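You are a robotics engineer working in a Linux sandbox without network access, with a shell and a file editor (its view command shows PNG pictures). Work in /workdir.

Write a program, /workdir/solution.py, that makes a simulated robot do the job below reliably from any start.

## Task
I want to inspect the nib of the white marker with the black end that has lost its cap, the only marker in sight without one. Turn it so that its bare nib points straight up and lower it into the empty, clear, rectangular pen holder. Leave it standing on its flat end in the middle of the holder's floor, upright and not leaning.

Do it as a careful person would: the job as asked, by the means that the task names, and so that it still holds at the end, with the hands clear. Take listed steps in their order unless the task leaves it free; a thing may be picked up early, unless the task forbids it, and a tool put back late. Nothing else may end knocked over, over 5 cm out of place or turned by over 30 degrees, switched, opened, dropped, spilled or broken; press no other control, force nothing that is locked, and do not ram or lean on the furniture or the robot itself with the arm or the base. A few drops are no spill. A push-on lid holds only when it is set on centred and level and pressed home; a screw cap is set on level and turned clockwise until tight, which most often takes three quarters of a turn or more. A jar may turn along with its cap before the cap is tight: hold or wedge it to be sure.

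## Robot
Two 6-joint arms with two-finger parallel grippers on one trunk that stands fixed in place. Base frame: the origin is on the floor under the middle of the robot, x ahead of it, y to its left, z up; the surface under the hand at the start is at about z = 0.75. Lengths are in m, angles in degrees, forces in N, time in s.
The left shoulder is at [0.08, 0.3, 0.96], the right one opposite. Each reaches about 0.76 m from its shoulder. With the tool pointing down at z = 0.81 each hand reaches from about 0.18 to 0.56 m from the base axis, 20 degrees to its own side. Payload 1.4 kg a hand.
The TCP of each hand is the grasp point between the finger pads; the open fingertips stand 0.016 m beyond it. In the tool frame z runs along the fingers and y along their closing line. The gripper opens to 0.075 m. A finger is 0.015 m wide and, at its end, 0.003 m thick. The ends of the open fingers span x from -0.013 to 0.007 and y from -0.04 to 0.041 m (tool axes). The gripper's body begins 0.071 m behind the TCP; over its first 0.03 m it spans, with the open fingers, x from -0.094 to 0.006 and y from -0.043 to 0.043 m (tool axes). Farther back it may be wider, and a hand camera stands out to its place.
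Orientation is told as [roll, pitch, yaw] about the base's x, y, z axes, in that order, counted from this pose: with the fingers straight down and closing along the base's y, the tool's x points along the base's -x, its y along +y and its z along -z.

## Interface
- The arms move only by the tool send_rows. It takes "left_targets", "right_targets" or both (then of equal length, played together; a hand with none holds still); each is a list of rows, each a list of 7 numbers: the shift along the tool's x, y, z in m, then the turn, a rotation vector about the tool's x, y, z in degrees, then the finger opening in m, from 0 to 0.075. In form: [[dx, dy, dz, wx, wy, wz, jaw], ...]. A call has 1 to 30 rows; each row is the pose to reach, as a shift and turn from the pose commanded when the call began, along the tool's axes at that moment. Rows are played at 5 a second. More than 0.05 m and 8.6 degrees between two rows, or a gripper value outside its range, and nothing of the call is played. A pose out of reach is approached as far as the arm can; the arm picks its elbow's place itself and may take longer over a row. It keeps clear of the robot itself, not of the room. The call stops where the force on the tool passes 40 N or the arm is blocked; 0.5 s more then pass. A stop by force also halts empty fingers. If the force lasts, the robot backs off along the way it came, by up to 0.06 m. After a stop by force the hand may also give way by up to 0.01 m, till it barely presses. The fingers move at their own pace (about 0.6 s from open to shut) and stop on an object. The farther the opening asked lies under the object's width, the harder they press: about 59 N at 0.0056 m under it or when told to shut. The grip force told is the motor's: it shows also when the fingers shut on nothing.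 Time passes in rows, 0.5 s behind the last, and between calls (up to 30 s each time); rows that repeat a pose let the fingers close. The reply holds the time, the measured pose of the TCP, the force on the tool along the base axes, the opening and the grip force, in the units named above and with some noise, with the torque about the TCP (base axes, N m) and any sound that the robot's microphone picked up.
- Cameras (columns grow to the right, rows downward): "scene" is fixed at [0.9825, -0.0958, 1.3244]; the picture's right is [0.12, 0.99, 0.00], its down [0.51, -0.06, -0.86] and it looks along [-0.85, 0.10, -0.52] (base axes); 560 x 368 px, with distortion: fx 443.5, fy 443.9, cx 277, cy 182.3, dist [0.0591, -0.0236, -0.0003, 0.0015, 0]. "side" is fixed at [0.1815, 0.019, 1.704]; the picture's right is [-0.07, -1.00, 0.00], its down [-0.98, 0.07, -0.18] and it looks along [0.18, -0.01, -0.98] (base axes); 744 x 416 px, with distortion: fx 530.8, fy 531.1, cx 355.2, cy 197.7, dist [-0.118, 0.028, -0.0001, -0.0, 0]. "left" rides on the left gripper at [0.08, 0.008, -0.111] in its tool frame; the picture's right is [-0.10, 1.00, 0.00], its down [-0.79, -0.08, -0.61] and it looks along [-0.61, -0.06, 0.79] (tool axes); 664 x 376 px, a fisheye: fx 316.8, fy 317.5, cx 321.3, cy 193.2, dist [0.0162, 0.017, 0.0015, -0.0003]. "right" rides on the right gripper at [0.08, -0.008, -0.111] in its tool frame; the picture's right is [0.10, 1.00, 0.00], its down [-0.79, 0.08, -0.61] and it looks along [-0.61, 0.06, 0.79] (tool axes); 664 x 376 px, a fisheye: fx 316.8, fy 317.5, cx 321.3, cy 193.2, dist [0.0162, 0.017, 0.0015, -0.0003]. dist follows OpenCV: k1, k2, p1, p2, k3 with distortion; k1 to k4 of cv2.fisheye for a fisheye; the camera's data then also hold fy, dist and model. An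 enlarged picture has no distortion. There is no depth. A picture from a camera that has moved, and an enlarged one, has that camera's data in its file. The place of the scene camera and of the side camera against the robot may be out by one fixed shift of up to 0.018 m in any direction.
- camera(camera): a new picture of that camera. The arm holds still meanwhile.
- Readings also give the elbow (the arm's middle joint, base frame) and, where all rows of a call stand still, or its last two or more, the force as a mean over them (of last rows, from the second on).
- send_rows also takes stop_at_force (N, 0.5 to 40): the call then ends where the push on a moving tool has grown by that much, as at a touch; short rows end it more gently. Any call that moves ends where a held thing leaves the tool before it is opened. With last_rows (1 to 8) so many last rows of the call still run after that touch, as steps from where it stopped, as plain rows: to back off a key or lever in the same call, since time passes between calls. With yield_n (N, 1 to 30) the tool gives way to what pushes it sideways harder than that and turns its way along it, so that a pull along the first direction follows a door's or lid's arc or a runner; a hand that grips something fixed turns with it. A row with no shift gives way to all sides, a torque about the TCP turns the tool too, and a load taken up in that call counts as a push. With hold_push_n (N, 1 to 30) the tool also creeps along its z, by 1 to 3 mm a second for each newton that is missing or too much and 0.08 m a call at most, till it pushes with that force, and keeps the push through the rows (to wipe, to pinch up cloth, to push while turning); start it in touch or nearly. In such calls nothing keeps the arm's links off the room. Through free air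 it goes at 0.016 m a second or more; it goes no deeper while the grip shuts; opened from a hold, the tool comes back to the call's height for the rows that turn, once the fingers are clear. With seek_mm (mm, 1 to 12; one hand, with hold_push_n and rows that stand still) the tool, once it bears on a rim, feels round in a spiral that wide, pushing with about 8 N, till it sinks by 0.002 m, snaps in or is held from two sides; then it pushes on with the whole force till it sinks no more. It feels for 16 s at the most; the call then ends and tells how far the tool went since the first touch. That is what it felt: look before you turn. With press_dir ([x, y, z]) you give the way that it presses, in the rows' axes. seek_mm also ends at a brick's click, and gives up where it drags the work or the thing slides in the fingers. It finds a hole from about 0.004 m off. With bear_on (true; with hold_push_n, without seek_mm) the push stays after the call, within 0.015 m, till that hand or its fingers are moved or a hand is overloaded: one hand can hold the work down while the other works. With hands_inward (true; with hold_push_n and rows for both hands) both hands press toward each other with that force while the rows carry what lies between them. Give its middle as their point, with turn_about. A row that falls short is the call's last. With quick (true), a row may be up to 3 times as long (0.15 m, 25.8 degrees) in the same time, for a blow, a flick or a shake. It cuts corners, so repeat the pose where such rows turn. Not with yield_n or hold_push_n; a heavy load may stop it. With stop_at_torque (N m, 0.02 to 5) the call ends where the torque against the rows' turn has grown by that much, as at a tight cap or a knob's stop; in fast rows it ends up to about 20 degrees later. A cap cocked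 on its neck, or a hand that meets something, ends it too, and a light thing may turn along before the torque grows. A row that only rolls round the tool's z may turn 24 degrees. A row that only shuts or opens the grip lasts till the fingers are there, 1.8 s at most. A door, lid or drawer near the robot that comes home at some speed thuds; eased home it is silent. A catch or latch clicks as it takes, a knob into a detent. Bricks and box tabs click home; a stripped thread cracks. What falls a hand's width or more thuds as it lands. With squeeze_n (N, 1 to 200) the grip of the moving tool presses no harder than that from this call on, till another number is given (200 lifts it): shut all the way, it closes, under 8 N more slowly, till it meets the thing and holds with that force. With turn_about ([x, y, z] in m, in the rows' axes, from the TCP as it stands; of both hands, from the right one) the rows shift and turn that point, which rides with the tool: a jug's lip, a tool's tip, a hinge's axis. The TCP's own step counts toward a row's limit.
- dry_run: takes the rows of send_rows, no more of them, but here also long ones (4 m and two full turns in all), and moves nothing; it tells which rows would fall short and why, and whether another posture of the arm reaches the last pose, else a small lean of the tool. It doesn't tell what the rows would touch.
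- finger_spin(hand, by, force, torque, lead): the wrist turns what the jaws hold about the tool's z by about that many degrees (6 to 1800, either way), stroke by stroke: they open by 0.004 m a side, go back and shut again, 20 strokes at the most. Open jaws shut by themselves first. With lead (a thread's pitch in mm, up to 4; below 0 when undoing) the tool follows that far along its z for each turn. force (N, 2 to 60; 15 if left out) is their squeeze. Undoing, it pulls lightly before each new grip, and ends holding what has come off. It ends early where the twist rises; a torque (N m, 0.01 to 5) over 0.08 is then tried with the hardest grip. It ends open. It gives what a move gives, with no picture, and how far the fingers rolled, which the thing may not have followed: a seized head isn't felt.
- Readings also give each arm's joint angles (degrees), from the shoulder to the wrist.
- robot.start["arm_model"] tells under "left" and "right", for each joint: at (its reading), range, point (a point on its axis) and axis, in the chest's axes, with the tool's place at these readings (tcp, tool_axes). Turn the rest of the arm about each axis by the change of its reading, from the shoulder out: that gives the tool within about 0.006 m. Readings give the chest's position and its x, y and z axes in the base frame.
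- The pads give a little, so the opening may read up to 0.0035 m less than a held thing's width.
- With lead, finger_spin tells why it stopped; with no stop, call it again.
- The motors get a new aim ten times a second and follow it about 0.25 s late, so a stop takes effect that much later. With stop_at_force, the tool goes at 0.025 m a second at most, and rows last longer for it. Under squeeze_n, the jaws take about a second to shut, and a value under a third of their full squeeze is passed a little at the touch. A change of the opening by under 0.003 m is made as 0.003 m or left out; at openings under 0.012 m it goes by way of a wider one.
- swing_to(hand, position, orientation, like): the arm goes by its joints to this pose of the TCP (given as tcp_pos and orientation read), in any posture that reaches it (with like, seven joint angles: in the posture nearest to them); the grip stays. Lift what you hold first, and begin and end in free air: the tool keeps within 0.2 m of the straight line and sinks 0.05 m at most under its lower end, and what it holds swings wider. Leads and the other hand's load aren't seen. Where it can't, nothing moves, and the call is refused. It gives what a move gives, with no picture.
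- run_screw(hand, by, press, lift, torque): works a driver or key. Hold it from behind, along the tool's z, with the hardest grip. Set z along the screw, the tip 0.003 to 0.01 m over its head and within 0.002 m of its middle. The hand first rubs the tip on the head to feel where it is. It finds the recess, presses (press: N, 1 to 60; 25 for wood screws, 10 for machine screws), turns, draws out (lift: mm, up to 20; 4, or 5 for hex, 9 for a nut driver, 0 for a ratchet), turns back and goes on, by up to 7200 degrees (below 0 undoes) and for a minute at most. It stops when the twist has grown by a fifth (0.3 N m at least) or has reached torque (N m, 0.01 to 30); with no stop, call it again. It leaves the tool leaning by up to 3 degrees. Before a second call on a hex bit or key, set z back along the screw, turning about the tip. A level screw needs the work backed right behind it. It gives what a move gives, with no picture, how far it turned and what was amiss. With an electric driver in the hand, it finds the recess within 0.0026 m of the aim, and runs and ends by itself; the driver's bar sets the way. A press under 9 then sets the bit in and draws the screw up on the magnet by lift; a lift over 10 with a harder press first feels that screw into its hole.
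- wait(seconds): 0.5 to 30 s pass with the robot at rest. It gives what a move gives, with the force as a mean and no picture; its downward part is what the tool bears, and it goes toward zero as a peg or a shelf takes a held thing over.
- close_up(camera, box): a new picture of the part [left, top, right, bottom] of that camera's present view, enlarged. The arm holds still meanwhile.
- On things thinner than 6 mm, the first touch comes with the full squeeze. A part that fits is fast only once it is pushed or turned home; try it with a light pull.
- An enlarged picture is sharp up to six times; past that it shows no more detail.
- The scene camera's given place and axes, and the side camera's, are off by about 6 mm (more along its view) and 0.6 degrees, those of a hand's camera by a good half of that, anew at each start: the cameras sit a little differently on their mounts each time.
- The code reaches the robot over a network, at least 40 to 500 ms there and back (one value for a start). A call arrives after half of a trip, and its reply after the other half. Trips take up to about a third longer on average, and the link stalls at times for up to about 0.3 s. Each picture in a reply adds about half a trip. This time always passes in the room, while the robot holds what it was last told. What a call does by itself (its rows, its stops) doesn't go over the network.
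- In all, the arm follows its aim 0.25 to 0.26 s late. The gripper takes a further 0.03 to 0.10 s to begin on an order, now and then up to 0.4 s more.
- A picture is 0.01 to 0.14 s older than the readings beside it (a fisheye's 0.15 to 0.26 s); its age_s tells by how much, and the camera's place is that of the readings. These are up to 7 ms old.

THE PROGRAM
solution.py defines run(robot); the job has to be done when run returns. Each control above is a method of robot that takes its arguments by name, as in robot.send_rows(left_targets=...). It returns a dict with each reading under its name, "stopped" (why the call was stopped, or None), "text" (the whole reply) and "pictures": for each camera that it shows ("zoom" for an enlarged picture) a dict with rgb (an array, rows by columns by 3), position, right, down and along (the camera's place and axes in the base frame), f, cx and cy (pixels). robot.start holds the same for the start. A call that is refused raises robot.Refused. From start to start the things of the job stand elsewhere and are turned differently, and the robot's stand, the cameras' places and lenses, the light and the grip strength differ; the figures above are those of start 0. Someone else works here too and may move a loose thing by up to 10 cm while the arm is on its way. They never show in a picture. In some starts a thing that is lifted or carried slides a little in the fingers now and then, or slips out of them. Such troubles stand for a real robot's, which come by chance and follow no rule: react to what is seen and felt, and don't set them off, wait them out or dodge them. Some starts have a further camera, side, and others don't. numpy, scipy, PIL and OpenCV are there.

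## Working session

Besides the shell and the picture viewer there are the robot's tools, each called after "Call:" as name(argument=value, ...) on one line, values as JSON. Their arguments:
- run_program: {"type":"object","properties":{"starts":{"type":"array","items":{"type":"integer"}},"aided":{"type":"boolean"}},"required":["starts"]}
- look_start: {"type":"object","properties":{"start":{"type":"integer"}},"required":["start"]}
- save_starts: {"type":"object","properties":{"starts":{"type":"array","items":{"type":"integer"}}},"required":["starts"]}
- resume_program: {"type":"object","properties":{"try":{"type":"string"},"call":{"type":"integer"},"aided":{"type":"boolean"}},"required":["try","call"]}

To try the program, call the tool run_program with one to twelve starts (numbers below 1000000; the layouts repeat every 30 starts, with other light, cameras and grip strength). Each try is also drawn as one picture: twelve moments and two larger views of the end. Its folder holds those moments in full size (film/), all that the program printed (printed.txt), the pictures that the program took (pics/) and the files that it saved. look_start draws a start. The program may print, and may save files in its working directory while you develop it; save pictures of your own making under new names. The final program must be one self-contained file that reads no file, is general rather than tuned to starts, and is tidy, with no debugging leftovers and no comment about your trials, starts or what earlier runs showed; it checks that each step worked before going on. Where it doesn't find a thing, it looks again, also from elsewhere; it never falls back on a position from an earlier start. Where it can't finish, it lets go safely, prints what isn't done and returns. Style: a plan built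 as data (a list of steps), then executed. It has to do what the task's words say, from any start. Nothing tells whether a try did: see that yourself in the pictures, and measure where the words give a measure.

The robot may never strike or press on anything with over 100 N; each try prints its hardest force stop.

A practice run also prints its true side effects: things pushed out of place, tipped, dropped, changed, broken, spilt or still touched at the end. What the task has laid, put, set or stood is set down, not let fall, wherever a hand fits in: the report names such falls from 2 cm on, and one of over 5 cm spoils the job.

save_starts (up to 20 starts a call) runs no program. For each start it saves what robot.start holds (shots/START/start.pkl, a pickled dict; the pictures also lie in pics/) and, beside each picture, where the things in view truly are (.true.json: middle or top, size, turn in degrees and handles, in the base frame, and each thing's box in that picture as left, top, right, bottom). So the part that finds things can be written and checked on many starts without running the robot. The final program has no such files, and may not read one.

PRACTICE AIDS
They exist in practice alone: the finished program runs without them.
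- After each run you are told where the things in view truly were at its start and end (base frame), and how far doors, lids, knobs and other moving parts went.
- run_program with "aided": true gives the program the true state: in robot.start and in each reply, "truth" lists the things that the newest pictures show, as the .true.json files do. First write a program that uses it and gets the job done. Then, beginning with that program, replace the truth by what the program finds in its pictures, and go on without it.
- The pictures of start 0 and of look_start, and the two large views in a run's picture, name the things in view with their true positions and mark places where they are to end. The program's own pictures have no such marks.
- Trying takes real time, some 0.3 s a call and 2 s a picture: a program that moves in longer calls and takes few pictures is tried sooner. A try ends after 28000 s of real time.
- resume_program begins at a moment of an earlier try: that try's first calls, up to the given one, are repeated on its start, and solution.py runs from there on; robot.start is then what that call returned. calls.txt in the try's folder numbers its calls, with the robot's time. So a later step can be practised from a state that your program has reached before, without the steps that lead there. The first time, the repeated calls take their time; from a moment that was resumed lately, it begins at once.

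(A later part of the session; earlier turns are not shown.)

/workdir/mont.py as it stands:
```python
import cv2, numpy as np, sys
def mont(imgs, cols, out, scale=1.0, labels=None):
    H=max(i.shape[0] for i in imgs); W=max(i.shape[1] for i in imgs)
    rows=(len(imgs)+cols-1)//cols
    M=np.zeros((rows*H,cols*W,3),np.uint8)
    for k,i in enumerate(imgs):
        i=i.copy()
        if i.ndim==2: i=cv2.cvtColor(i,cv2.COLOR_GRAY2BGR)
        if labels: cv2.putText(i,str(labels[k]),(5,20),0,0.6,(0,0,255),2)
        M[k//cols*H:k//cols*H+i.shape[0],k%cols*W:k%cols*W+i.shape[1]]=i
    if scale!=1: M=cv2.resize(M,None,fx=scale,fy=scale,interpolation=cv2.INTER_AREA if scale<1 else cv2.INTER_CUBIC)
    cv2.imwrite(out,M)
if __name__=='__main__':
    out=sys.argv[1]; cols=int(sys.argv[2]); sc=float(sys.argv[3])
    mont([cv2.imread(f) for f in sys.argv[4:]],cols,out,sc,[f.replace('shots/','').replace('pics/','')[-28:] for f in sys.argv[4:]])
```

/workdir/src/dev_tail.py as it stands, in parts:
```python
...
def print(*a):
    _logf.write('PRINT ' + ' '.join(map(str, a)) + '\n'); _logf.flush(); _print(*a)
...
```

Call:
run_program(starts=[13,15,16,17,19,20], aided=true)

```text
start 13: the program ran to its end; ended at 106 s after 53 calls; force stops 0; side effects: none; picture: runs/019_start13/film.png
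truly, at the start (base frame, m): black dry-wipe marker middle [0.457, 0.037, 0.758], turned -167.0 degrees; pen holder middle [0.433, -0.146, 0.801], turned -173.0 degrees; scale tare key middle [0.673, 0.285, 0.766], slid to -0.0 (shut 0.0, open 0.002); scale power key middle [0.688, 0.396, 0.766], slid to -0.0 (shut 0.0, open 0.002); charging pad middle [0.65, -0.535, 0.754], turned -90.0 degrees; desk scale middle [0.756, 0.33, 0.759], turned -98.0 degrees; exercise book's right page middle [0.757, -0.09, 0.754], its own corners [[0.644, -0.034, 0.752], [0.661, -0.171, 0.754], [0.87, -0.145, 0.753], [0.852, -0.008, 0.752]], 100% lying open; exercise book middle [0.757, -0.091, 0.752], turned -83.0 degrees; exercise book's left page middle [0.739, 0.049, 0.754], its own corners [[0.627, 0.104, 0.753], [0.644, -0.033, 0.752], [0.852, -0.006, 0.752], [0.835, 0.13, 0.756]], 100% lying open; exercise book cover middle [0.74, 0.047, 0.752], turned to 0.0 degrees (shut 180.0, open 0.0)
truly, at the end (base frame, m): black dry-wipe marker middle [0.456, -0.158, 0.817], turned -6.0 degrees; pen holder middle [0.433, -0.146, 0.801], turned -173.0 degrees; scale tare key middle [0.673, 0.285, 0.766], slid to -0.0 (shut 0.0, open 0.002); scale power key middle [0.688, 0.396, 0.766], slid to -0.0 (shut 0.0, open 0.002); desk scale middle [0.756, 0.33, 0.759], turned -98.0 degrees; charging pad middle [0.65, -0.535, 0.754], turned -90.0 degrees
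truly, parts that move: scale tare key slides from 0 (shut) to 2 (open) mm: -0 at the start, -0 to -0 on the way, -0 at the end; scale power key slides from 0 (shut) to 2 (open) mm: -0 at the start, -0 to -0 on the way, -0 at the end; exercise book cover turns from 180 (shut) to 0 (open) degrees: 0 at the start, 0 to 0 on the way, 0 at the end; right desk drawer slides from 0 (shut) to 320 (open) mm: 0 at the start, 0 to 0 on the way, 0 at the end
[0 c0] fault 3 ('drop', 'lower', 0.2)
[81 c45] FAULT drop at row 0 of 3
Could not lower it into the pen holder: the marker slipped out of the fingers.
[103 c53] end TRUE mid [-21.4  14.7  67. ] tilt 15 hyaw -173.0 (c53)

start 15: the program ran to its end; ended at 106 s after 52 calls; force stops 0; side effects: none; picture: runs/019_start15/film.png
truly, at the start (base frame, m): black dry-wipe marker middle [0.507, 0.137, 0.758], turned -167.0 degrees; pen holder middle [0.477, -0.097, 0.801], turned -90.0 degrees; right desk drawer middle [0.579, -0.12, 0.652], slid to 0.0 (shut 0.0, open 0.32); charging pad middle [0.7, -0.435, 0.754], turned -90.0 degrees; scale tare key middle [0.723, 0.385, 0.766], slid to -0.0 (shut 0.0, open 0.002); scale power key middle [0.738, 0.496, 0.766], slid to -0.0 (shut 0.0, open 0.002); left desk drawer middle [0.579, 0.6, 0.652], slid to 0.0 (shut 0.0, open 0.32); exercise book's left page middle [0.789, 0.149, 0.754], its own corners [[0.677, 0.204, 0.753], [0.694, 0.067, 0.752], [0.902, 0.094, 0.752], [0.885, 0.23, 0.756]], 100% lying open; exercise book cover middle [0.79, 0.147, 0.752], turned to 0.0 degrees (shut 180.0, open 0.0)
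truly, at the end (base frame, m): black dry-wipe marker middle [0.47, -0.105, 0.81], turned 55.0 degrees; pen holder middle [0.477, -0.097, 0.801], turned -90.0 degrees; charging pad middle [0.7, -0.435, 0.754], turned -90.0 degrees; scale tare key middle [0.723, 0.385, 0.766], slid to -0.0 (shut 0.0, open 0.002)
truly, parts that move: right desk drawer slides from 0 (shut) to 320 (open) mm: 0 at the start, 0 to 0 on the way, 0 at the end; scale tare key slides from 0 (shut) to 2 (open) mm: -0 at the start, -0 to -0 on the way, -0 at the end; scale power key slides from 0 (shut) to 2 (open) mm: -0 at the start, -0 to -0 on the way, -0 at the end; left desk drawer slides from 0 (shut) to 320 (open) mm: 0 at the start, 0 to 0 on the way, 0 at the end; exercise book cover turns from 180 (shut) to 0 (open) degrees: 0 at the start, 0 to 0 on the way, 0 at the end
[0 c0] fault 0 ('drop', 'lower', 0.2)
[78 c44] FAULT drop at row 0 of 4
Could not lower it into the pen holder: the marker slipped out of the fingers.
[104 c52] end TRUE mid [ 8. -7. 60.] tilt 36 hyaw -90.0 (c52)

start 16: the program ran to its end; ended at 125 s after 71 calls; force stops 0; side effects: none; picture: runs/019_start16/film.png
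truly, at the start (base frame, m): black dry-wipe marker middle [0.457, 0.087, 0.758], turned -167.0 degrees; pen holder middle [0.493, -0.05, 0.801], turned -55.0 degrees; scale tare key middle [0.673, 0.335, 0.766], slid to -0.0 (shut 0.0, open 0.002); charging pad middle [0.65, -0.485, 0.754], turned -90.0 degrees; scale power key middle [0.688, 0.446, 0.766], slid to -0.0 (shut 0.0, open 0.002); desk scale middle [0.756, 0.38, 0.759], turned -98.0 degrees; exercise book's left page middle [0.739, 0.099, 0.754], its own corners [[0.627, 0.154, 0.753], [0.644, 0.017, 0.752], [0.852, 0.044, 0.752], [0.835, 0.18, 0.756]], 100% lying open; exercise book cover middle [0.74, 0.097, 0.752], turned to 0.0 degrees (shut 180.0, open 0.0); charging pad lead middle [0.751, -0.528, 0.752]
truly, at the end (base frame, m): black dry-wipe marker middle [0.495, -0.051, 0.817], turned 5.0 degrees; pen holder middle [0.493, -0.05, 0.801], turned -55.0 degrees; scale tare key middle [0.673, 0.335, 0.766], slid to -0.0 (shut 0.0, open 0.002); charging pad middle [0.65, -0.485, 0.754], turned -90.0 degrees; scale power key middle [0.688, 0.446, 0.766], slid to -0.0 (shut 0.0, open 0.002); desk scale middle [0.756, 0.38, 0.759], turned -98.0 degrees
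truly, parts that move: scale tare key slides from 0 (shut) to 2 (open) mm: -0 at the start, -0 to -0 on the way, -0 at the end; scale power key slides from 0 (shut) to 2 (open) mm: -0 at the start, -0 to -0 on the way, -0 at the end; exercise book cover turns from 180 (shut) to 0 (open) degrees: 0 at the start, 0 to 0 on the way, 0 at the end
[0 c0] fault 1 ('drop', 'lower', 0.1)
[108 c63] FAULT drop at row 1 of 5
Could not lower it into the pen holder: the marker slipped out of the fingers.
[122 c71] end TRUE mid [ 2.   1.1 67. ] tilt 0 hyaw -55.0 (c71)

start 17: the program ran to its end; ended at 128 s after 70 calls; force stops 0; side effects: none; picture: runs/019_start17/film.png
truly, at the start (base frame, m): black dry-wipe marker middle [0.507, 0.087, 0.758], turned -167.0 degrees; pen holder middle [0.488, -0.042, 0.801], turned 31.0 degrees; right desk drawer middle [0.579, -0.17, 0.652], slid to 0.0 (shut 0.0, open 0.32); scale tare key middle [0.723, 0.335, 0.766], slid to -0.0 (shut 0.0, open 0.002); charging pad middle [0.7, -0.485, 0.754], turned -90.0 degrees; left desk drawer middle [0.579, 0.55, 0.652], slid to 0.0 (shut 0.0, open 0.32); scale power key middle [0.738, 0.446, 0.766], slid to -0.0 (shut 0.0, open 0.002); desk scale middle [0.806, 0.38, 0.759], turned -98.0 degrees
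truly, at the end (base frame, m): black dry-wipe marker middle [0.489, -0.043, 0.817], turned 115.0 degrees; pen holder middle [0.488, -0.042, 0.801], turned 31.0 degrees; scale tare key middle [0.723, 0.335, 0.766], slid to -0.0 (shut 0.0, open 0.002); scale power key middle [0.738, 0.446, 0.766], slid to -0.0 (shut 0.0, open 0.002); charging pad middle [0.7, -0.485, 0.754], turned -90.0 degrees; right desk drawer middle [0.579, -0.17, 0.652], slid to 0.0 (shut 0.0, open 0.32)
truly, parts that move: right desk drawer slides from 0 (shut) to 320 (open) mm: 0 at the start, 0 to 0 on the way, 0 at the end; scale tare key slides from 0 (shut) to 2 (open) mm: -0 at the start, -0 to -0 on the way, -0 at the end; left desk drawer slides from 0 (shut) to 320 (open) mm: 0 at the start, 0 to 0 on the way, 0 at the end; scale power key slides from 0 (shut) to 2 (open) mm: -0 at the start, -0 to -0 on the way, -0 at the end; exercise book cover turns from 180 (shut) to 0 (open) degrees: 0 at the start, 0 to 0 on the way, 0 at the end
[0 c0] fault 2 ('drop', 'lower', 0.06)
[108 c60] FAULT drop at row 0 of 4
Could not lower it into the pen holder: the marker slipped out of the fingers.
[126 c70] end TRUE mid [ 0.3 -1.4 67. ] tilt 0 hyaw 31.0 (c70)

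start 19: the program ran to its end; ended at 157 s after 101 calls; force stops 0; side effects: none; picture: runs/019_start19/film.png
truly, at the start (base frame, m): black dry-wipe marker middle [0.407, 0.087, 0.758], turned -167.0 degrees; pen holder middle [0.494, -0.233, 0.801], turned 22.0 degrees; scale tare key middle [0.623, 0.335, 0.766], slid to -0.0 (shut 0.0, open 0.002); charging pad middle [0.6, -0.485, 0.754], turned -90.0 degrees; scale power key middle [0.638, 0.446, 0.766], slid to -0.0 (shut 0.0, open 0.002); desk scale middle [0.706, 0.38, 0.759], turned -98.0 degrees; exercise book's left page middle [0.689, 0.099, 0.754], its own corners [[0.577, 0.154, 0.753], [0.594, 0.017, 0.752], [0.802, 0.044, 0.752], [0.785, 0.18, 0.756]], 100% lying open; exercise book cover middle [0.69, 0.097, 0.752], turned to 0.0 degrees (shut 180.0, open 0.0); charging pad lead middle [0.701, -0.528, 0.752]; exercise book's right page middle [0.707, -0.04, 0.754], its own corners [[0.594, 0.016, 0.752], [0.611, -0.121, 0.754], [0.82, -0.095, 0.753], [0.802, 0.042, 0.752]], 100% lying open; exercise book middle [0.707, -0.041, 0.752], turned -83.0 degrees; game controller middle [0.812, -0.237, 0.768], turned -90.0 degrees
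truly, at the end (base frame, m): black dry-wipe marker middle [0.496, -0.232, 0.817], turned 125.0 degrees; pen holder middle [0.494, -0.233, 0.801], turned 21.0 degrees; scale tare key middle [0.623, 0.335, 0.766], slid to -0.0 (shut 0.0, open 0.002); charging pad middle [0.6, -0.485, 0.754], turned -90.0 degrees; scale power key middle [0.638, 0.446, 0.766], slid to -0.0 (shut 0.0, open 0.002); desk scale middle [0.706, 0.38, 0.759], turned -98.0 degrees; exercise book's left page middle [0.689, 0.099, 0.754], its own corners [[0.577, 0.154, 0.753], [0.594, 0.017, 0.752], [0.802, 0.044, 0.752], [0.785, 0.18, 0.756]], 100% lying open; exercise book cover middle [0.69, 0.097, 0.752], turned to 0.0 degrees (shut 180.0, open 0.0)
truly, parts that move: scale tare key slides from 0 (shut) to 2 (open) mm: -0 at the start, -0 to -0 on the way, -0 at the end; scale power key slides from 0 (shut) to 2 (open) mm: -0 at the start, -0 to -0 on the way, -0 at the end; exercise book cover turns from 180 (shut) to 0 (open) degrees: 0 at the start, 0 to 0 on the way, 0 at the end; controller back button slides from 0 (shut) to 2 (open) mm: -0 at the start, -0 to -0 on the way, -0 at the end; controller pairing button slides from 0 (shut) to 2 (open) mm: -0 at the start, -0 to -0 on the way, -0 at the end; thumb stick turns from 0 (shut) to 20 (open) degrees: 0 at the start, 0 to 0 on the way, 0 at the end; controller power button slides from 0 (shut) to 2 (open) mm: -0 at the start, -0 to -0 on the way, -0 at the end
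[0 c0] fault 5 ('drop', 'set_down', 0.03)
[95 c63] FAULT drop at row 2 of 6
Could not stand it on the holder's floor: the right arm stopped short (injected).
The marker stands nib up in the middle of the pen holder.
[157 c101] end TRUE mid [ 2.2  0.2 67. ] tilt 0 hyaw 21.0 (c101)

start 20: the program ran to its end; ended at 105 s after 66 calls; force stops 0; side effects: none; picture: runs/019_start20/film.png
truly, at the start (base frame, m): black dry-wipe marker middle [0.507, 0.087, 0.758], turned -167.0 degrees; pen holder middle [0.433, -0.133, 0.801], turned 89.0 degrees; right desk drawer middle [0.579, -0.17, 0.652], slid to 0.0 (shut 0.0, open 0.32); scale tare key middle [0.723, 0.335, 0.766], slid to -0.0 (shut 0.0, open 0.002); charging pad middle [0.7, -0.485, 0.754], turned -90.0 degrees; left desk drawer middle [0.579, 0.55, 0.652], slid to 0.0 (shut 0.0, open 0.32); scale power key middle [0.738, 0.446, 0.766], slid to -0.0 (shut 0.0, open 0.002); desk scale middle [0.806, 0.38, 0.759], turned -98.0 degrees
truly, at the end (base frame, m): black dry-wipe marker middle [0.433, -0.133, 0.817], turned 24.0 degrees; pen holder middle [0.433, -0.133, 0.801], turned 89.0 degrees; scale tare key middle [0.723, 0.335, 0.766], slid to -0.0 (shut 0.0, open 0.002); right desk drawer middle [0.579, -0.17, 0.652], slid to 0.0 (shut 0.0, open 0.32); charging pad middle [0.7, -0.485, 0.754], turned -90.0 degrees; scale power key middle [0.738, 0.446, 0.766], slid to -0.0 (shut 0.0, open 0.002)
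truly, parts that move: right desk drawer slides from 0 (shut) to 320 (open) mm: 0 at the start, 0 to 0 on the way, 0 at the end; scale tare key slides from 0 (shut) to 2 (open) mm: -0 at the start, -0 to -0 on the way, -0 at the end; left desk drawer slides from 0 (shut) to 320 (open) mm: 0 at the start, 0 to 0 on the way, 0 at the end; scale power key slides from 0 (shut) to 2 (open) mm: -0 at the start, -0 to -0 on the way, -0 at the end; exercise book cover turns from 180 (shut) to 0 (open) degrees: 0 at the start, 0 to 0 on the way, 0 at the end
[0 c0] fault 4 ('drop', 'lower', 0.1)
[89 c58] FAULT drop at row 2 of 5
Could not lower it into the pen holder: the marker slipped out of the fingers.
[103 c66] end TRUE mid [-0.  0. 67.] tilt 0 hyaw 89.0 (c66)
```

```bash
cd /workdir && ls runs/019_start13/pics | tail -6; python3 - <<'E'
import glob,cv2
from mont import mont
I=[]
for s in (13,15,16):
    f=sorted(glob.glob(f'runs/019_start{s}/pics/*.png'))[-4:]
    print(f)
    I+= [cv2.resize(cv2.imread(x),None,fx=.9,fy=.9) for x in (f[-4],f[-1])]
mont(I[0::2]+I[1::2],3,'view/m.png')
E
```

```text
067_zoom.json
067_zoom.png
068_side.json
068_side.png
069_zoom.json
069_zoom.png
['runs/019_start13/pics/066_side.png', 'runs/019_start13/pics/067_zoom.png', 'runs/019_start13/pics/068_side.png', 'runs/019_start13/pics/069_zoom.png']
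['runs/019_start15/pics/063_side.png', 'runs/019_start15/pics/064_zoom.png', 'runs/019_start15/pics/065_side.png', 'runs/019_start15/pics/066_zoom.png']
['runs/019_start16/pics/085_side.png', 'runs/019_start16/pics/086_zoom.png', 'runs/019_start16/pics/087_side.png', 'runs/019_start16/pics/088_zoom.png']
```

View /workdir/view/m.png

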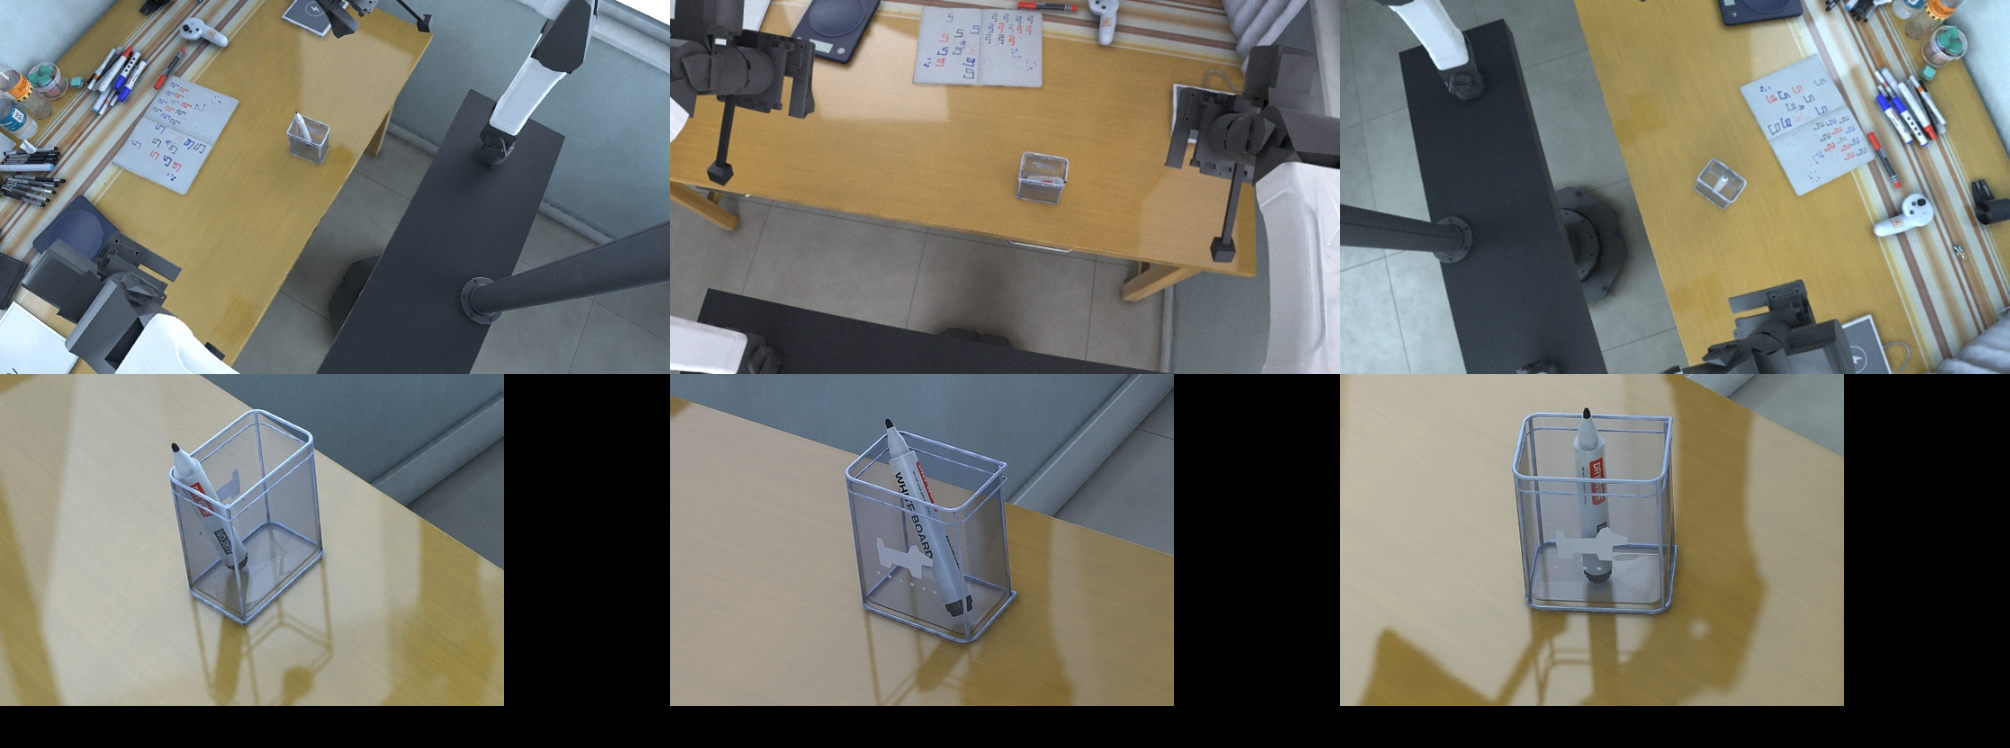

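```bash
cd /workdir && ls && cat build.py && wc -l src/*.py
```

```text
build.py
c1.py
cal.py
cal2.py
ex1.py
ex2.py
ex3.py
fm.py
fr.py
g1.txt
g2.txt
gt.py
hm.npy
hm.py
lib0.py
mont.py
moves.py
mp.py
pics
rect.py
runs
shots
solution.py
src
src_v1
start0
summ.py
t0.py
t1.py
t2.py
t3.py
t4.py
t5.py
view
ws.py
import sys,glob,time
parts=sorted(glob.glob('src/p[0-9]_*.py'))
s=''.join(open(p).read() for p in parts)
if len(sys.argv)>1: s+=open('src/dev_tail.py').read().replace('@VERBOSE@',str(sys.argv[1]=='v')).replace('@FAULTS@',sys.argv[2] if len(sys.argv)>2 else '[]').replace('@STAMP@',str(int(time.time())))
open('solution.py','w').write(s); compile(s,'solution.py','exec'); print(len(s.splitlines()),'lines')
  132 src/dev_tail.py
  118 src/p1_base.py
  315 src/p2_vision.py
   86 src/p3_arm.py
  168 src/p4_robot.py
  156 src/p5_plan.py
  357 src/p6_steps.py
 1332 total
```

```bash
cd /workdir && cat src/p1_base.py src/p2*.py
```

```text
"""Stand the uncapped marker, nib up, in the middle of the clear pen holder.

The barrel barely rises above the holder's rim, so it can only be lowered by
its nib end. One hand picks the marker up and turns it upright, the other takes
it from above, and the first then watches from the side. The arms' readings are
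off by degrees, so every fine move is steered by fitting outline models to the
pictures: the marker against the fingers, or the marker against the holder.

Poses are 4x4 matrices; lengths are in metres and angles in degrees. The
marker's frame sits in its flat end with z toward the nib; the holder's frame
sits on the desk under its middle with x along its long side.
"""
from collections import namedtuple
from itertools import chain, product

import cv2
import numpy as np
from scipy.ndimage import gaussian_filter1d
from scipy.spatial.transform import Rotation

X, Y, Z = np.eye(3)
DESK = 0.75

MARKER_LENGTH = 0.1259
MARKER_RADIUS = 0.0083
MARKER_MIDDLE = 0.06 * Z
HOLDER_HEIGHT = 0.102
HOLDER_MIDDLE = HOLDER_HEIGHT / 2 * Z
HOLDER_FLOOR = 0.003
HOLDER_INSIDE = np.array([0.038, 0.0235])
FULLY_OPEN = 0.075


# ---------------------------------------------------------------- geometry

def unit(v):
    v = np.asarray(v, float)
    return v / np.maximum(np.linalg.norm(v, axis=-1, keepdims=True), 1e-12)


def frame(axes=np.eye(3), origin=(0, 0, 0)):
    axes, origin = np.asarray(axes, float), np.asarray(origin, float)
    pose = np.zeros(np.broadcast_shapes(axes.shape[:-2], origin.shape[:-1]) + (4, 4))
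    pose[..., :3, :3], pose[..., :3, 3], pose[..., 3, 3] = axes, origin, 1
    return pose


def shift(by):
    return frame(origin=by)


def turn(axis, degrees):
    angle, cross = np.radians(degrees)[..., None, None], np.cross(np.eye(3), axis)
    return frame(np.eye(3) + np.sin(angle) * cross + (1 - np.cos(angle)) * cross @ cross)


def turn_about(point, rotvec):
    return shift(point) @ frame(Rotation.from_rotvec(rotvec).as_matrix()) @ shift(-np.asarray(point))


def vector(x, y, z):
    return np.stack(np.broadcast_arrays(x, y, z), -1)


def inverse(pose):
    return np.linalg.inv(pose)


def place(pose, points):
    return np.asarray(points) @ pose[:3, :3].T + pose[:3, 3]


def rotvec(pose):
    return Rotation.from_matrix(pose[..., :3, :3]).as_rotvec()


def orthonormal(rows):
    u, _, vt = np.linalg.svd(np.array(rows, float).T)
    return u @ vt


def angle_between(a, b):
    return np.degrees(np.arccos(np.clip(np.sum(unit(a) * unit(b), -1), -1, 1)))


def swing(a, b):
    """The shortest rotation vector that takes direction a to direction b."""
    return unit(np.cross(a, b)) * np.radians(angle_between(a, b))


def heading(v):
    return np.degrees(np.arctan2(v[..., 1], v[..., 0]))


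def blend(a, b, share):
    axes = Rotation.from_rotvec(share * rotvec(b @ inverse(a))).as_matrix() @ a[:3, :3]
    return frame(axes, a[:3, 3] + share * (b[:3, 3] - a[:3, 3]))


def apart(a, b):
    """Distance and angle between two poses."""
    return np.linalg.norm(a[:3, 3] - b[:3, 3]), np.degrees(np.linalg.norm(rotvec(b @ inverse(a))))


def along_axis(reference, foot, axis):
    """The marker pose with this foot and axis whose spin, which does not show, is nearest to reference."""
    return shift(foot) @ turn_about(np.zeros(3), swing(reference[:3, 2], axis)) @ frame(reference[:3, :3])


def lying(middle, yaw):
    """The marker lying on the desk, its x pointing up."""
    return shift([*middle[:2], DESK + MARKER_RADIUS]) @ turn(Z, yaw + 180) @ turn(Y, -90) @ shift(-MARKER_MIDDLE)


def levelled(holder):
    return shift([*place(holder, HOLDER_MIDDLE)[:2], DESK]) @ turn(Z, heading(holder[:3, 0]))


# ------------------------------------------------------------------ vision

WIRE, WHITE, BLACK = range(3)
WEIGHT = np.array([1.0, 1.0, 2.5])
WALL_DIMMING = 2.2
Outline = namedtuple("Outline", "points along outward kind")
Fit = namedtuple("Fit", "pose middle covariance support seen outline")


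class View:
    """A picture as two maps, 'pale' (against yellow wood) and 'light', with its lens."""

    def __init__(self, picture, mount=np.zeros(3)):
        self.axes = orthonormal([picture[k] for k in ("right", "down", "along")])
        self.eye = np.array(picture["position"], float) + self.axes @ mount
        self.focal = np.array([picture["f"], picture.get("fy", picture["f"])], float)
        self.centre = np.array([picture["cx"], picture["cy"]], float)
        self.fisheye = picture.get("model") == "fisheye"
        self.lens = np.r_[picture.get("dist", []), np.zeros(5)][:5]
        rgb = np.asarray(picture["rgb"], np.float32)
        rgb = rgb / max(float(np.median(rgb.max(2))), 60.0)
        self.maps = np.dstack([rgb[..., 2] - 0.6 * rgb[..., 0], (rgb[..., 0] + rgb[..., 1]) / 2])
        self.size = np.array(rgb.shape[1::-1])

    def project(self, points):
        x, y, z = np.moveaxis((points - self.eye) @ self.axes, -1, 0)
        k = self.lens
        if self.fisheye:
            r = np.hypot(x, y) + 1e-12
            a = np.minimum(np.arctan2(r, z), 1.5)
            gain = a * np.polyval([k[3], k[2], k[1], k[0], 1], a * a) / r
            u, v = x * gain, y * gain
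        else:
            x, y = x / np.maximum(z, 1e-3), y / np.maximum(z, 1e-3)
            r2 = np.minimum(x * x + y * y, 1.2)
            gain = np.polyval([k[4], k[1], k[0], 1], r2)
            u = x * gain + 2 * k[2] * x * y + k[3] * (r2 + 2 * x * x)
            v = y * gain + 2 * k[3] * x * y + k[2] * (r2 + 2 * y * y)
        return np.stack([u, v], -1) * self.focal + self.centre

    def shows(self, points, border=2):
        pixels = self.project(points)
        return np.all((pixels >= border) & (pixels <= self.size - 1 - border), -1)

    def sample(self, points):
        pixels = np.clip(self.project(points), -1, self.size).astype(np.float32)
        return cv2.remap(self.maps, pixels[..., 0], pixels[..., 1], cv2.INTER_LINEAR,
                         borderMode=cv2.BORDER_REPLICATE)


def outline_of(samples):
    points, along, outward, kind = (np.array(column) for column in zip(*samples))
    return Outline(points, unit(along), outward, kind)


def stroke(a, b, count, kind, outward=Z):
    a, b = np.array(a), np.array(b)
    return [(a + (b - a) * (i + 0.5) / count, b - a, outward, kind) for i in range(count)]


def holder_outline(eye=None):
    """The holder's pale edges: three loops, rounded at three corners, and four posts."""
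    a, b, r = 0.0407, 0.0263, 0.009
    samples = []
    for z in (0.0021, 0.0904, 0.1006):
        samples += stroke((0.003 - a, -b, z), (a - r, -b, z), 12, WIRE)
        samples += stroke((a, r - b, z), (a, b - r, z), 7, WIRE)
        samples += stroke((a - r, b, z), (r - a, b, z), 12, WIRE)
        samples += stroke((-a, b - r, z), (-a, 0.003 - b, z), 7, WIRE)
        for (sx, sy), t in product(((1, -1), (1, 1), (-1, 1)), np.radians([28, 62])):
            point = [sx * (a - r + r * np.cos(t)), sy * (b - r + r * np.sin(t)), z]
            samples.append((point, [-sx * np.sin(t), sy * np.cos(t), 0], Z, WIRE))
    for x, y in product((-0.038, 0.038), (-0.0236, 0.0236)):
        samples += stroke((x, y, 0.007), (x, y, 0.088), 14, WIRE)
    return outline_of(samples)


def marker_outline(eye, span=(-1, 1)):
    """The marker's silhouette and colour steps as seen from eye, between two heights."""
    toward = unit([eye[0], eye[1], 0])
    across = np.cross(Z, toward)
    samples = []
    for low, high, r_low, r_high, count, kind in (
            (0.004, 0.008, 0.0077, 0.0079, 2, BLACK), (0.011, 0.101, MARKER_RADIUS, MARKER_RADIUS, 24, WHITE),
            (0.105, 0.1115, 0.0057, 0.0055, 3, WHITE), (0.1125, 0.12, 0.005, 0.0027, 3, WHITE),
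            (0.1213, 0.1243, 0.002, 0.0016, 1, BLACK)):
        slope = (r_high - r_low) / (high - low)
        cosine = np.clip((r_low + slope * (eye[2] - low)) / np.hypot(*eye[:2]), -0.9, 0.9)
        for side in (-1, 1):
            radial = cosine * toward + side * np.sqrt(1 - cosine ** 2) * across
            samples += stroke(low * Z + r_low * radial, high * Z + r_high * radial, count, kind, radial)
    round_foot = np.linspace(-50, 50, 5)
    for z, radius, angles, outward, kind in (
            (0.0003, 0.0064, round_foot + 180 * (eye[2] < 0), -Z, BLACK),
            (0.0083, 0.0082, round_foot, Z, BLACK),
            (0.1033, 0.0081, (-122, 122) if eye[2] > 0.1033 else (-58, 58), Z, WHITE),
            (0.1203, 0.0023, (-20, 20), -Z, BLACK), (MARKER_LENGTH, 0.0, (0, 0), Z, BLACK)):
        for t in np.radians(angles):
            radial = np.cos(t) * toward + np.sin(t) * across
            samples.append((z * Z + radius * radial, np.cross(Z, radial), outward, kind))
    return outline_of([s for s in samples if span[0] <= s[0][2] <= span[1]])


def finger_outline(eye=None):
    """The edges of the fully open fingers as their own camera sees them, in the tool frame."""
    corners = np.array([(-8, 37.7, 15), (-40, 39.3, -20), (6, 40.85, 14), (7.5, 42.45, -6), (10, 49.9, -35),
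                        (6, 39, 15.7)]) / 1000
    samples = []
    for side in (-1, 1):
        inner_tip, inner_root, outer_tip, knee, outer_root, tip = corners * [1, side, 1]
        samples += stroke(inner_tip, inner_root, 10, BLACK, -side * Y)
        samples += stroke(outer_tip, knee, 5, BLACK, side * Y) + stroke(knee, outer_root, 7, BLACK, side * Y)
        samples += stroke(tip - 0.0005 * Y, tip + 0.0005 * Y, 3, BLACK, Z)
    return outline_of(samples)


def edge_strength(view, pose, outline, reach, fine):
    """How well each offset across each outline point looks like its kind of edge, from 0 to 1."""
    points = place(pose, outline.points)
    along = outline.along @ pose[:3, :3].T
    normal = unit(np.cross(along, points - view.eye))
    normal *= np.where(np.sum(normal * (outline.outward @ pose[:3, :3].T), 1) < 0, -1, 1)[:, None]
    grain = max(np.linalg.norm(points.mean(0) - view.eye) / view.focal[0], 0.0004)
    step = grain / (2 if fine else 1)
    offsets = np.arange(-int(reach / step) - 4, int(reach / step) + 5) * step
    lines = points[:, None] + normal[:, None] * offsets[:, None]
    profile = np.mean([view.sample(lines + s * along[:, None]) for s in (-0.0008, 0, 0.0008)], 0)
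    profile = gaussian_filter1d(profile, 0.9 * grain / step, axis=1)

    def beside(distance):
        k, index = max(1, round(distance / step)), np.arange(len(offsets))
        return profile[:, np.maximum(index - k, 0)], profile[:, np.minimum(index + k, index[-1])]

    inner, outer = (p[..., 0] for p in beside(0.0013 + 1.2 * grain))
    wire = (profile[..., 0] - 0.35 * np.minimum(inner, outer) - 0.65 * np.maximum(inner, outer)) / 0.15
    inner, outer = beside(grain)
    paler, lighter = np.moveaxis(inner - outer, -1, 0)
    white = np.maximum(paler / 0.3, 0.8 * np.tanh(np.abs(lighter) / 0.15))
    strength = np.choose(outline.kind[:, None], [wire, white, -lighter / 0.3])
    seen = view.shows(points)
    return np.tanh(np.maximum(strength, 0)) * seen[:, None], offsets, points, normal, seen


def fit_outline(view, model, pose, slack, swivel):
    """Move a model from pose, by about slack and swivel, till its outline lies on the picture's edges."""
    spread = np.r_[[slack] * 3, [np.radians(swivel)] * 3]
    prior = np.diag(spread ** -2.0)
    moved = np.zeros(6)
    rng = np.random.default_rng(0)
    for scale in (1.0, 1.0, 0.3, 0.0, 0.0, 0.0):
        outline = model(place(inverse(pose), view.eye))
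        search = scale > 0
        reach = 0.005 + scale * 2.5 * (slack + 0.05 * spread[3])
        strength, offsets, points, normal, seen = edge_strength(view, pose, outline, reach, not search)
        step, middle = offsets[1] - offsets[0], points.mean(0)
        jacobian = np.c_[normal, np.cross(points - middle, normal)]
        peaked = strength ** 2 if search else strength ** 4
        share = WEIGHT[outline.kind] / max(WEIGHT[outline.kind] @ seen, 1)

        def at(table, twists):
            index = np.clip(np.rint((twists @ jacobian.T - offsets[0]) / step).astype(int), 0, len(offsets) - 1)
            return table[np.arange(len(table)), index]

        def descend(twist, widths):
            for width in np.maximum(widths, step):
                pull = peaked * np.exp(-0.5 * ((offsets - (jacobian @ twist)[:, None]) / width) ** 2)
                mass = pull.sum(1) + 1e-9
                weight = 0.5 / width ** 2 * mass / (mass + 0.1 * width / step)
                information = jacobian.T @ (jacobian * weight[:, None]) + prior
                twist = np.linalg.solve(information, jacobian.T @ (weight * (pull @ offsets) / mass) - prior @ moved)
            return twist, information

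        def merit(table, twists):
            return at(table, twists) @ share - 0.002 * np.sum(((twists + moved) / spread) ** 2, 1)

        if search:
            blurred = gaussian_filter1d(strength, 0.0012 / step, axis=1)
            modes = np.linalg.eigh((jacobian * spread).T @ (jacobian * spread))[1].T * spread * scale
            twists = np.vstack([np.zeros(6), rng.normal(size=(int(6000 * scale), 6)) @ modes])
            for _ in range(4):
                best = twists[np.argsort(-merit(blurred, twists))[:12]]
                leaps = rng.normal(size=(100, 12, 6)) * rng.choice([0, 0, 0.2, 1], (100, 12, 6))
                tries = np.concatenate([best[None], best + leaps @ modes])
                twists = tries[merit(blurred, tries.reshape(-1, 6)).reshape(-1, 12).argmax(0), np.arange(12)]
            best = twists
            best = np.array([descend(t, [0.002, 0.0015, 0.001, 0.001, 0.0007, 0.0007])[0] for t in best])
            twist = best[np.argmax(merit(strength, best))]
        else:
            twist, information = descend(np.zeros(6), [0.0008] + [0.0005] * 5)
        pose = shift(twist[:3]) @ turn_about(middle, twist[3:]) @ pose
        moved += twist
    return Fit(pose, middle, np.linalg.inv(information), at(strength, twist[None])[0], seen, outline)


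def support(fit, low=-1, high=1):
    """The share of the outline's visible points, between two heights, that the picture bears out."""
    height = fit.outline.points[:, 2]
    chosen = fit.seen & (height >= low) & (height <= high)
    weights = WEIGHT[fit.outline.kind] * chosen
    return np.minimum(fit.support / 0.6, 1) @ weights / max(weights.sum(), 1)


def fit_widely(view, model, pose, doubt):
    """The best fit over starts that lie up to doubt away from pose, across the line of sight."""
    middle = place(pose, model(X).points).mean(0)
    steps = np.arange(-int(doubt / 0.016), int(doubt / 0.016) + 1) * 0.016
    best = None
    for right, down in sorted(product(steps, steps), key=np.linalg.norm):
        if np.hypot(right, down) > doubt or (best and support(best) > 0.85):
            break
        nod = swing(middle - view.eye, middle + view.axes @ [right, down, 0] - view.eye)
        fit = fit_outline(view, model, turn_about(view.eye, nod) @ pose, min(doubt / 2, 0.01), 4)
        if best is None or support(fit) * fit.seen.mean() ** 0.3 > support(best) * best.seen.mean() ** 0.3:
            best = fit
    return best


def against(marker, holder, eye):
    """Two fits of one picture as the marker's foot and lean in the holder's frame, with their covariance."""
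    relative, axes = inverse(holder.pose) @ marker.pose, holder.pose[:3, :3]
    ray = unit(marker.middle - eye) @ axes
    blind = np.array([[*0.004 * ray, 0, 0], [0, 0, 0, *0.06 * unit(ray[:2])]])
    covariance = np.diag([0.0005] * 3 + [0.005] * 2) ** 2 + blind.T @ blind
    for fit in (marker, holder):
        at_foot = np.c_[np.eye(3), np.cross(np.eye(3), marker.pose[:3, 3] - fit.middle).T]
        at_axis = np.c_[np.zeros((3, 3)), np.cross(np.eye(3), marker.pose[:3, 2]).T]
        jacobian = np.vstack([axes.T @ at_foot, axes.T[:2] @ at_axis])
        covariance = covariance + jacobian @ fit.covariance @ jacobian.T
    return np.r_[relative[:3, 3], relative[:2, 2]], covariance


def fuse(estimates):
    """The weighted mean of (value, covariance) pairs, in which one that disagrees with the rest counts little."""
    values = np.array([value for value, _ in estimates])
    information = np.linalg.inv([covariance for _, covariance in estimates])

    def trust(mean):
        return 1 / (1 + np.einsum("ni,nij,nj->n", values - mean, information, values - mean) / 25) ** 2

    def mean_with(weights):
        weighted = information * weights[:, None, None]
        return np.linalg.solve(weighted.sum(0), np.einsum("nij,nj->i", weighted, values))

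    subsets = [np.array(chosen) for chosen in product((0.0, 1.0), repeat=len(values)) if any(chosen)]
    return mean_with(trust(max(map(mean_with, subsets), key=lambda mean: trust(mean).sum())))


CELL = 0.002
GRID = np.stack(np.meshgrid(np.arange(0.16, 0.80, CELL), np.arange(-0.56, 0.56, CELL), indexing="ij"), -1)


def plane_map(view, height):
    """The picture's paleness on a level plane, and where the picture covers that plane."""
    points = np.dstack([GRID, np.full(GRID.shape[:2], height)])
    return view.sample(points)[..., 0], view.shows(points)


def moved_map(image, by):
    matrix = np.array([[1, 0, -by[1] / CELL], [0, 1, -by[0] / CELL]])
    return cv2.warpAffine(image, matrix, image.shape[::-1], borderMode=cv2.BORDER_REPLICATE)


def streak_map(image, along, length, width):
    """Where the image holds a pale streak of this direction and width, darker on both sides."""
    half = int(length / CELL / 2) + 1
    cells = np.stack(np.mgrid[-half:half + 1, -half:half + 1], -1) * CELL
    across = np.array([-along[1], along[0]])
    kernel = (np.abs(cells @ along) <= length / 2) * np.exp(-0.5 * (cells @ across / (width / 4)) ** 2)
    mean = cv2.filter2D(image, -1, (kernel / kernel.sum()).astype(np.float32))
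    return mean - np.maximum(moved_map(mean, across * width * 1.15), moved_map(mean, -across * width * 1.15))


def peaks(scores, angles, count):
    """The best separate places in a stack of score maps, as (x, y, angle)."""
    best, which = np.max(scores, 0), np.argmax(scores, 0)
    found = []
    for _ in range(count):
        cell = np.unravel_index(np.argmax(best), best.shape)
        if best[cell] <= 0:
            break
        found.append((*GRID[cell], angles[which[cell]]))
        best[np.linalg.norm(GRID - GRID[cell], axis=-1) < 0.03] = 0
    return found


def marker_guesses(view):
    """Poses at which a short pale bar lies on the desk, each both ways round."""
    pale, covered = plane_map(view, DESK + MARKER_RADIUS)
    angles, scores = np.arange(0, 180, 10), []
    for angle in angles:
        along = turn(Z, angle)[:2, 0]
        bar = np.tanh(streak_map(pale, along, 0.04, 0.018) / 0.4)
        body = np.minimum(moved_map(bar, along * 0.027), moved_map(bar, -along * 0.027))
        beyond = np.maximum(moved_map(bar, along * 0.085), moved_map(bar, -along * 0.085))
        scores.append((body - 0.5 * np.maximum(beyond, 0)) * covered)
    return [lying((x, y), angle + flip) for x, y, angle in peaks(np.array(scores), angles, 3) for flip in (0, 180)]


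def holder_guesses(view):
    """Poses at which two thin pale rectangles lie one above the other."""
    angles = np.arange(0, 180, 10)
    scores = np.zeros((len(angles),) + GRID.shape[:2], np.float32)
    for height, weight in ((HOLDER_HEIGHT - 0.002, 1.0), (0.002, 0.6)):
        pale, covered = plane_map(view, DESK + height)
        lines = [cv2.dilate(np.tanh(np.maximum(streak_map(pale, turn(Z, a)[:2, 0], 0.03, 0.005), 0) / 0.12) * covered,
                            np.ones((3, 3), np.uint8)) for a in angles]
        for i, angle in enumerate(angles):
            axes, crosswise = turn(Z, angle)[:2, :2], lines[(i + len(angles) // 2) % len(angles)]
            for side in (-1, 1):
                scores[i] += weight * moved_map(crosswise, axes @ [side * 0.0407, 0])
                for x in (-0.016, 0.016):
                    scores[i] += weight * 0.6 * moved_map(lines[i], axes @ [x, side * 0.0263])
    return [shift([x, y, DESK]) @ turn(Z, angle) for x, y, angle in peaks(scores, angles, 4)]
```

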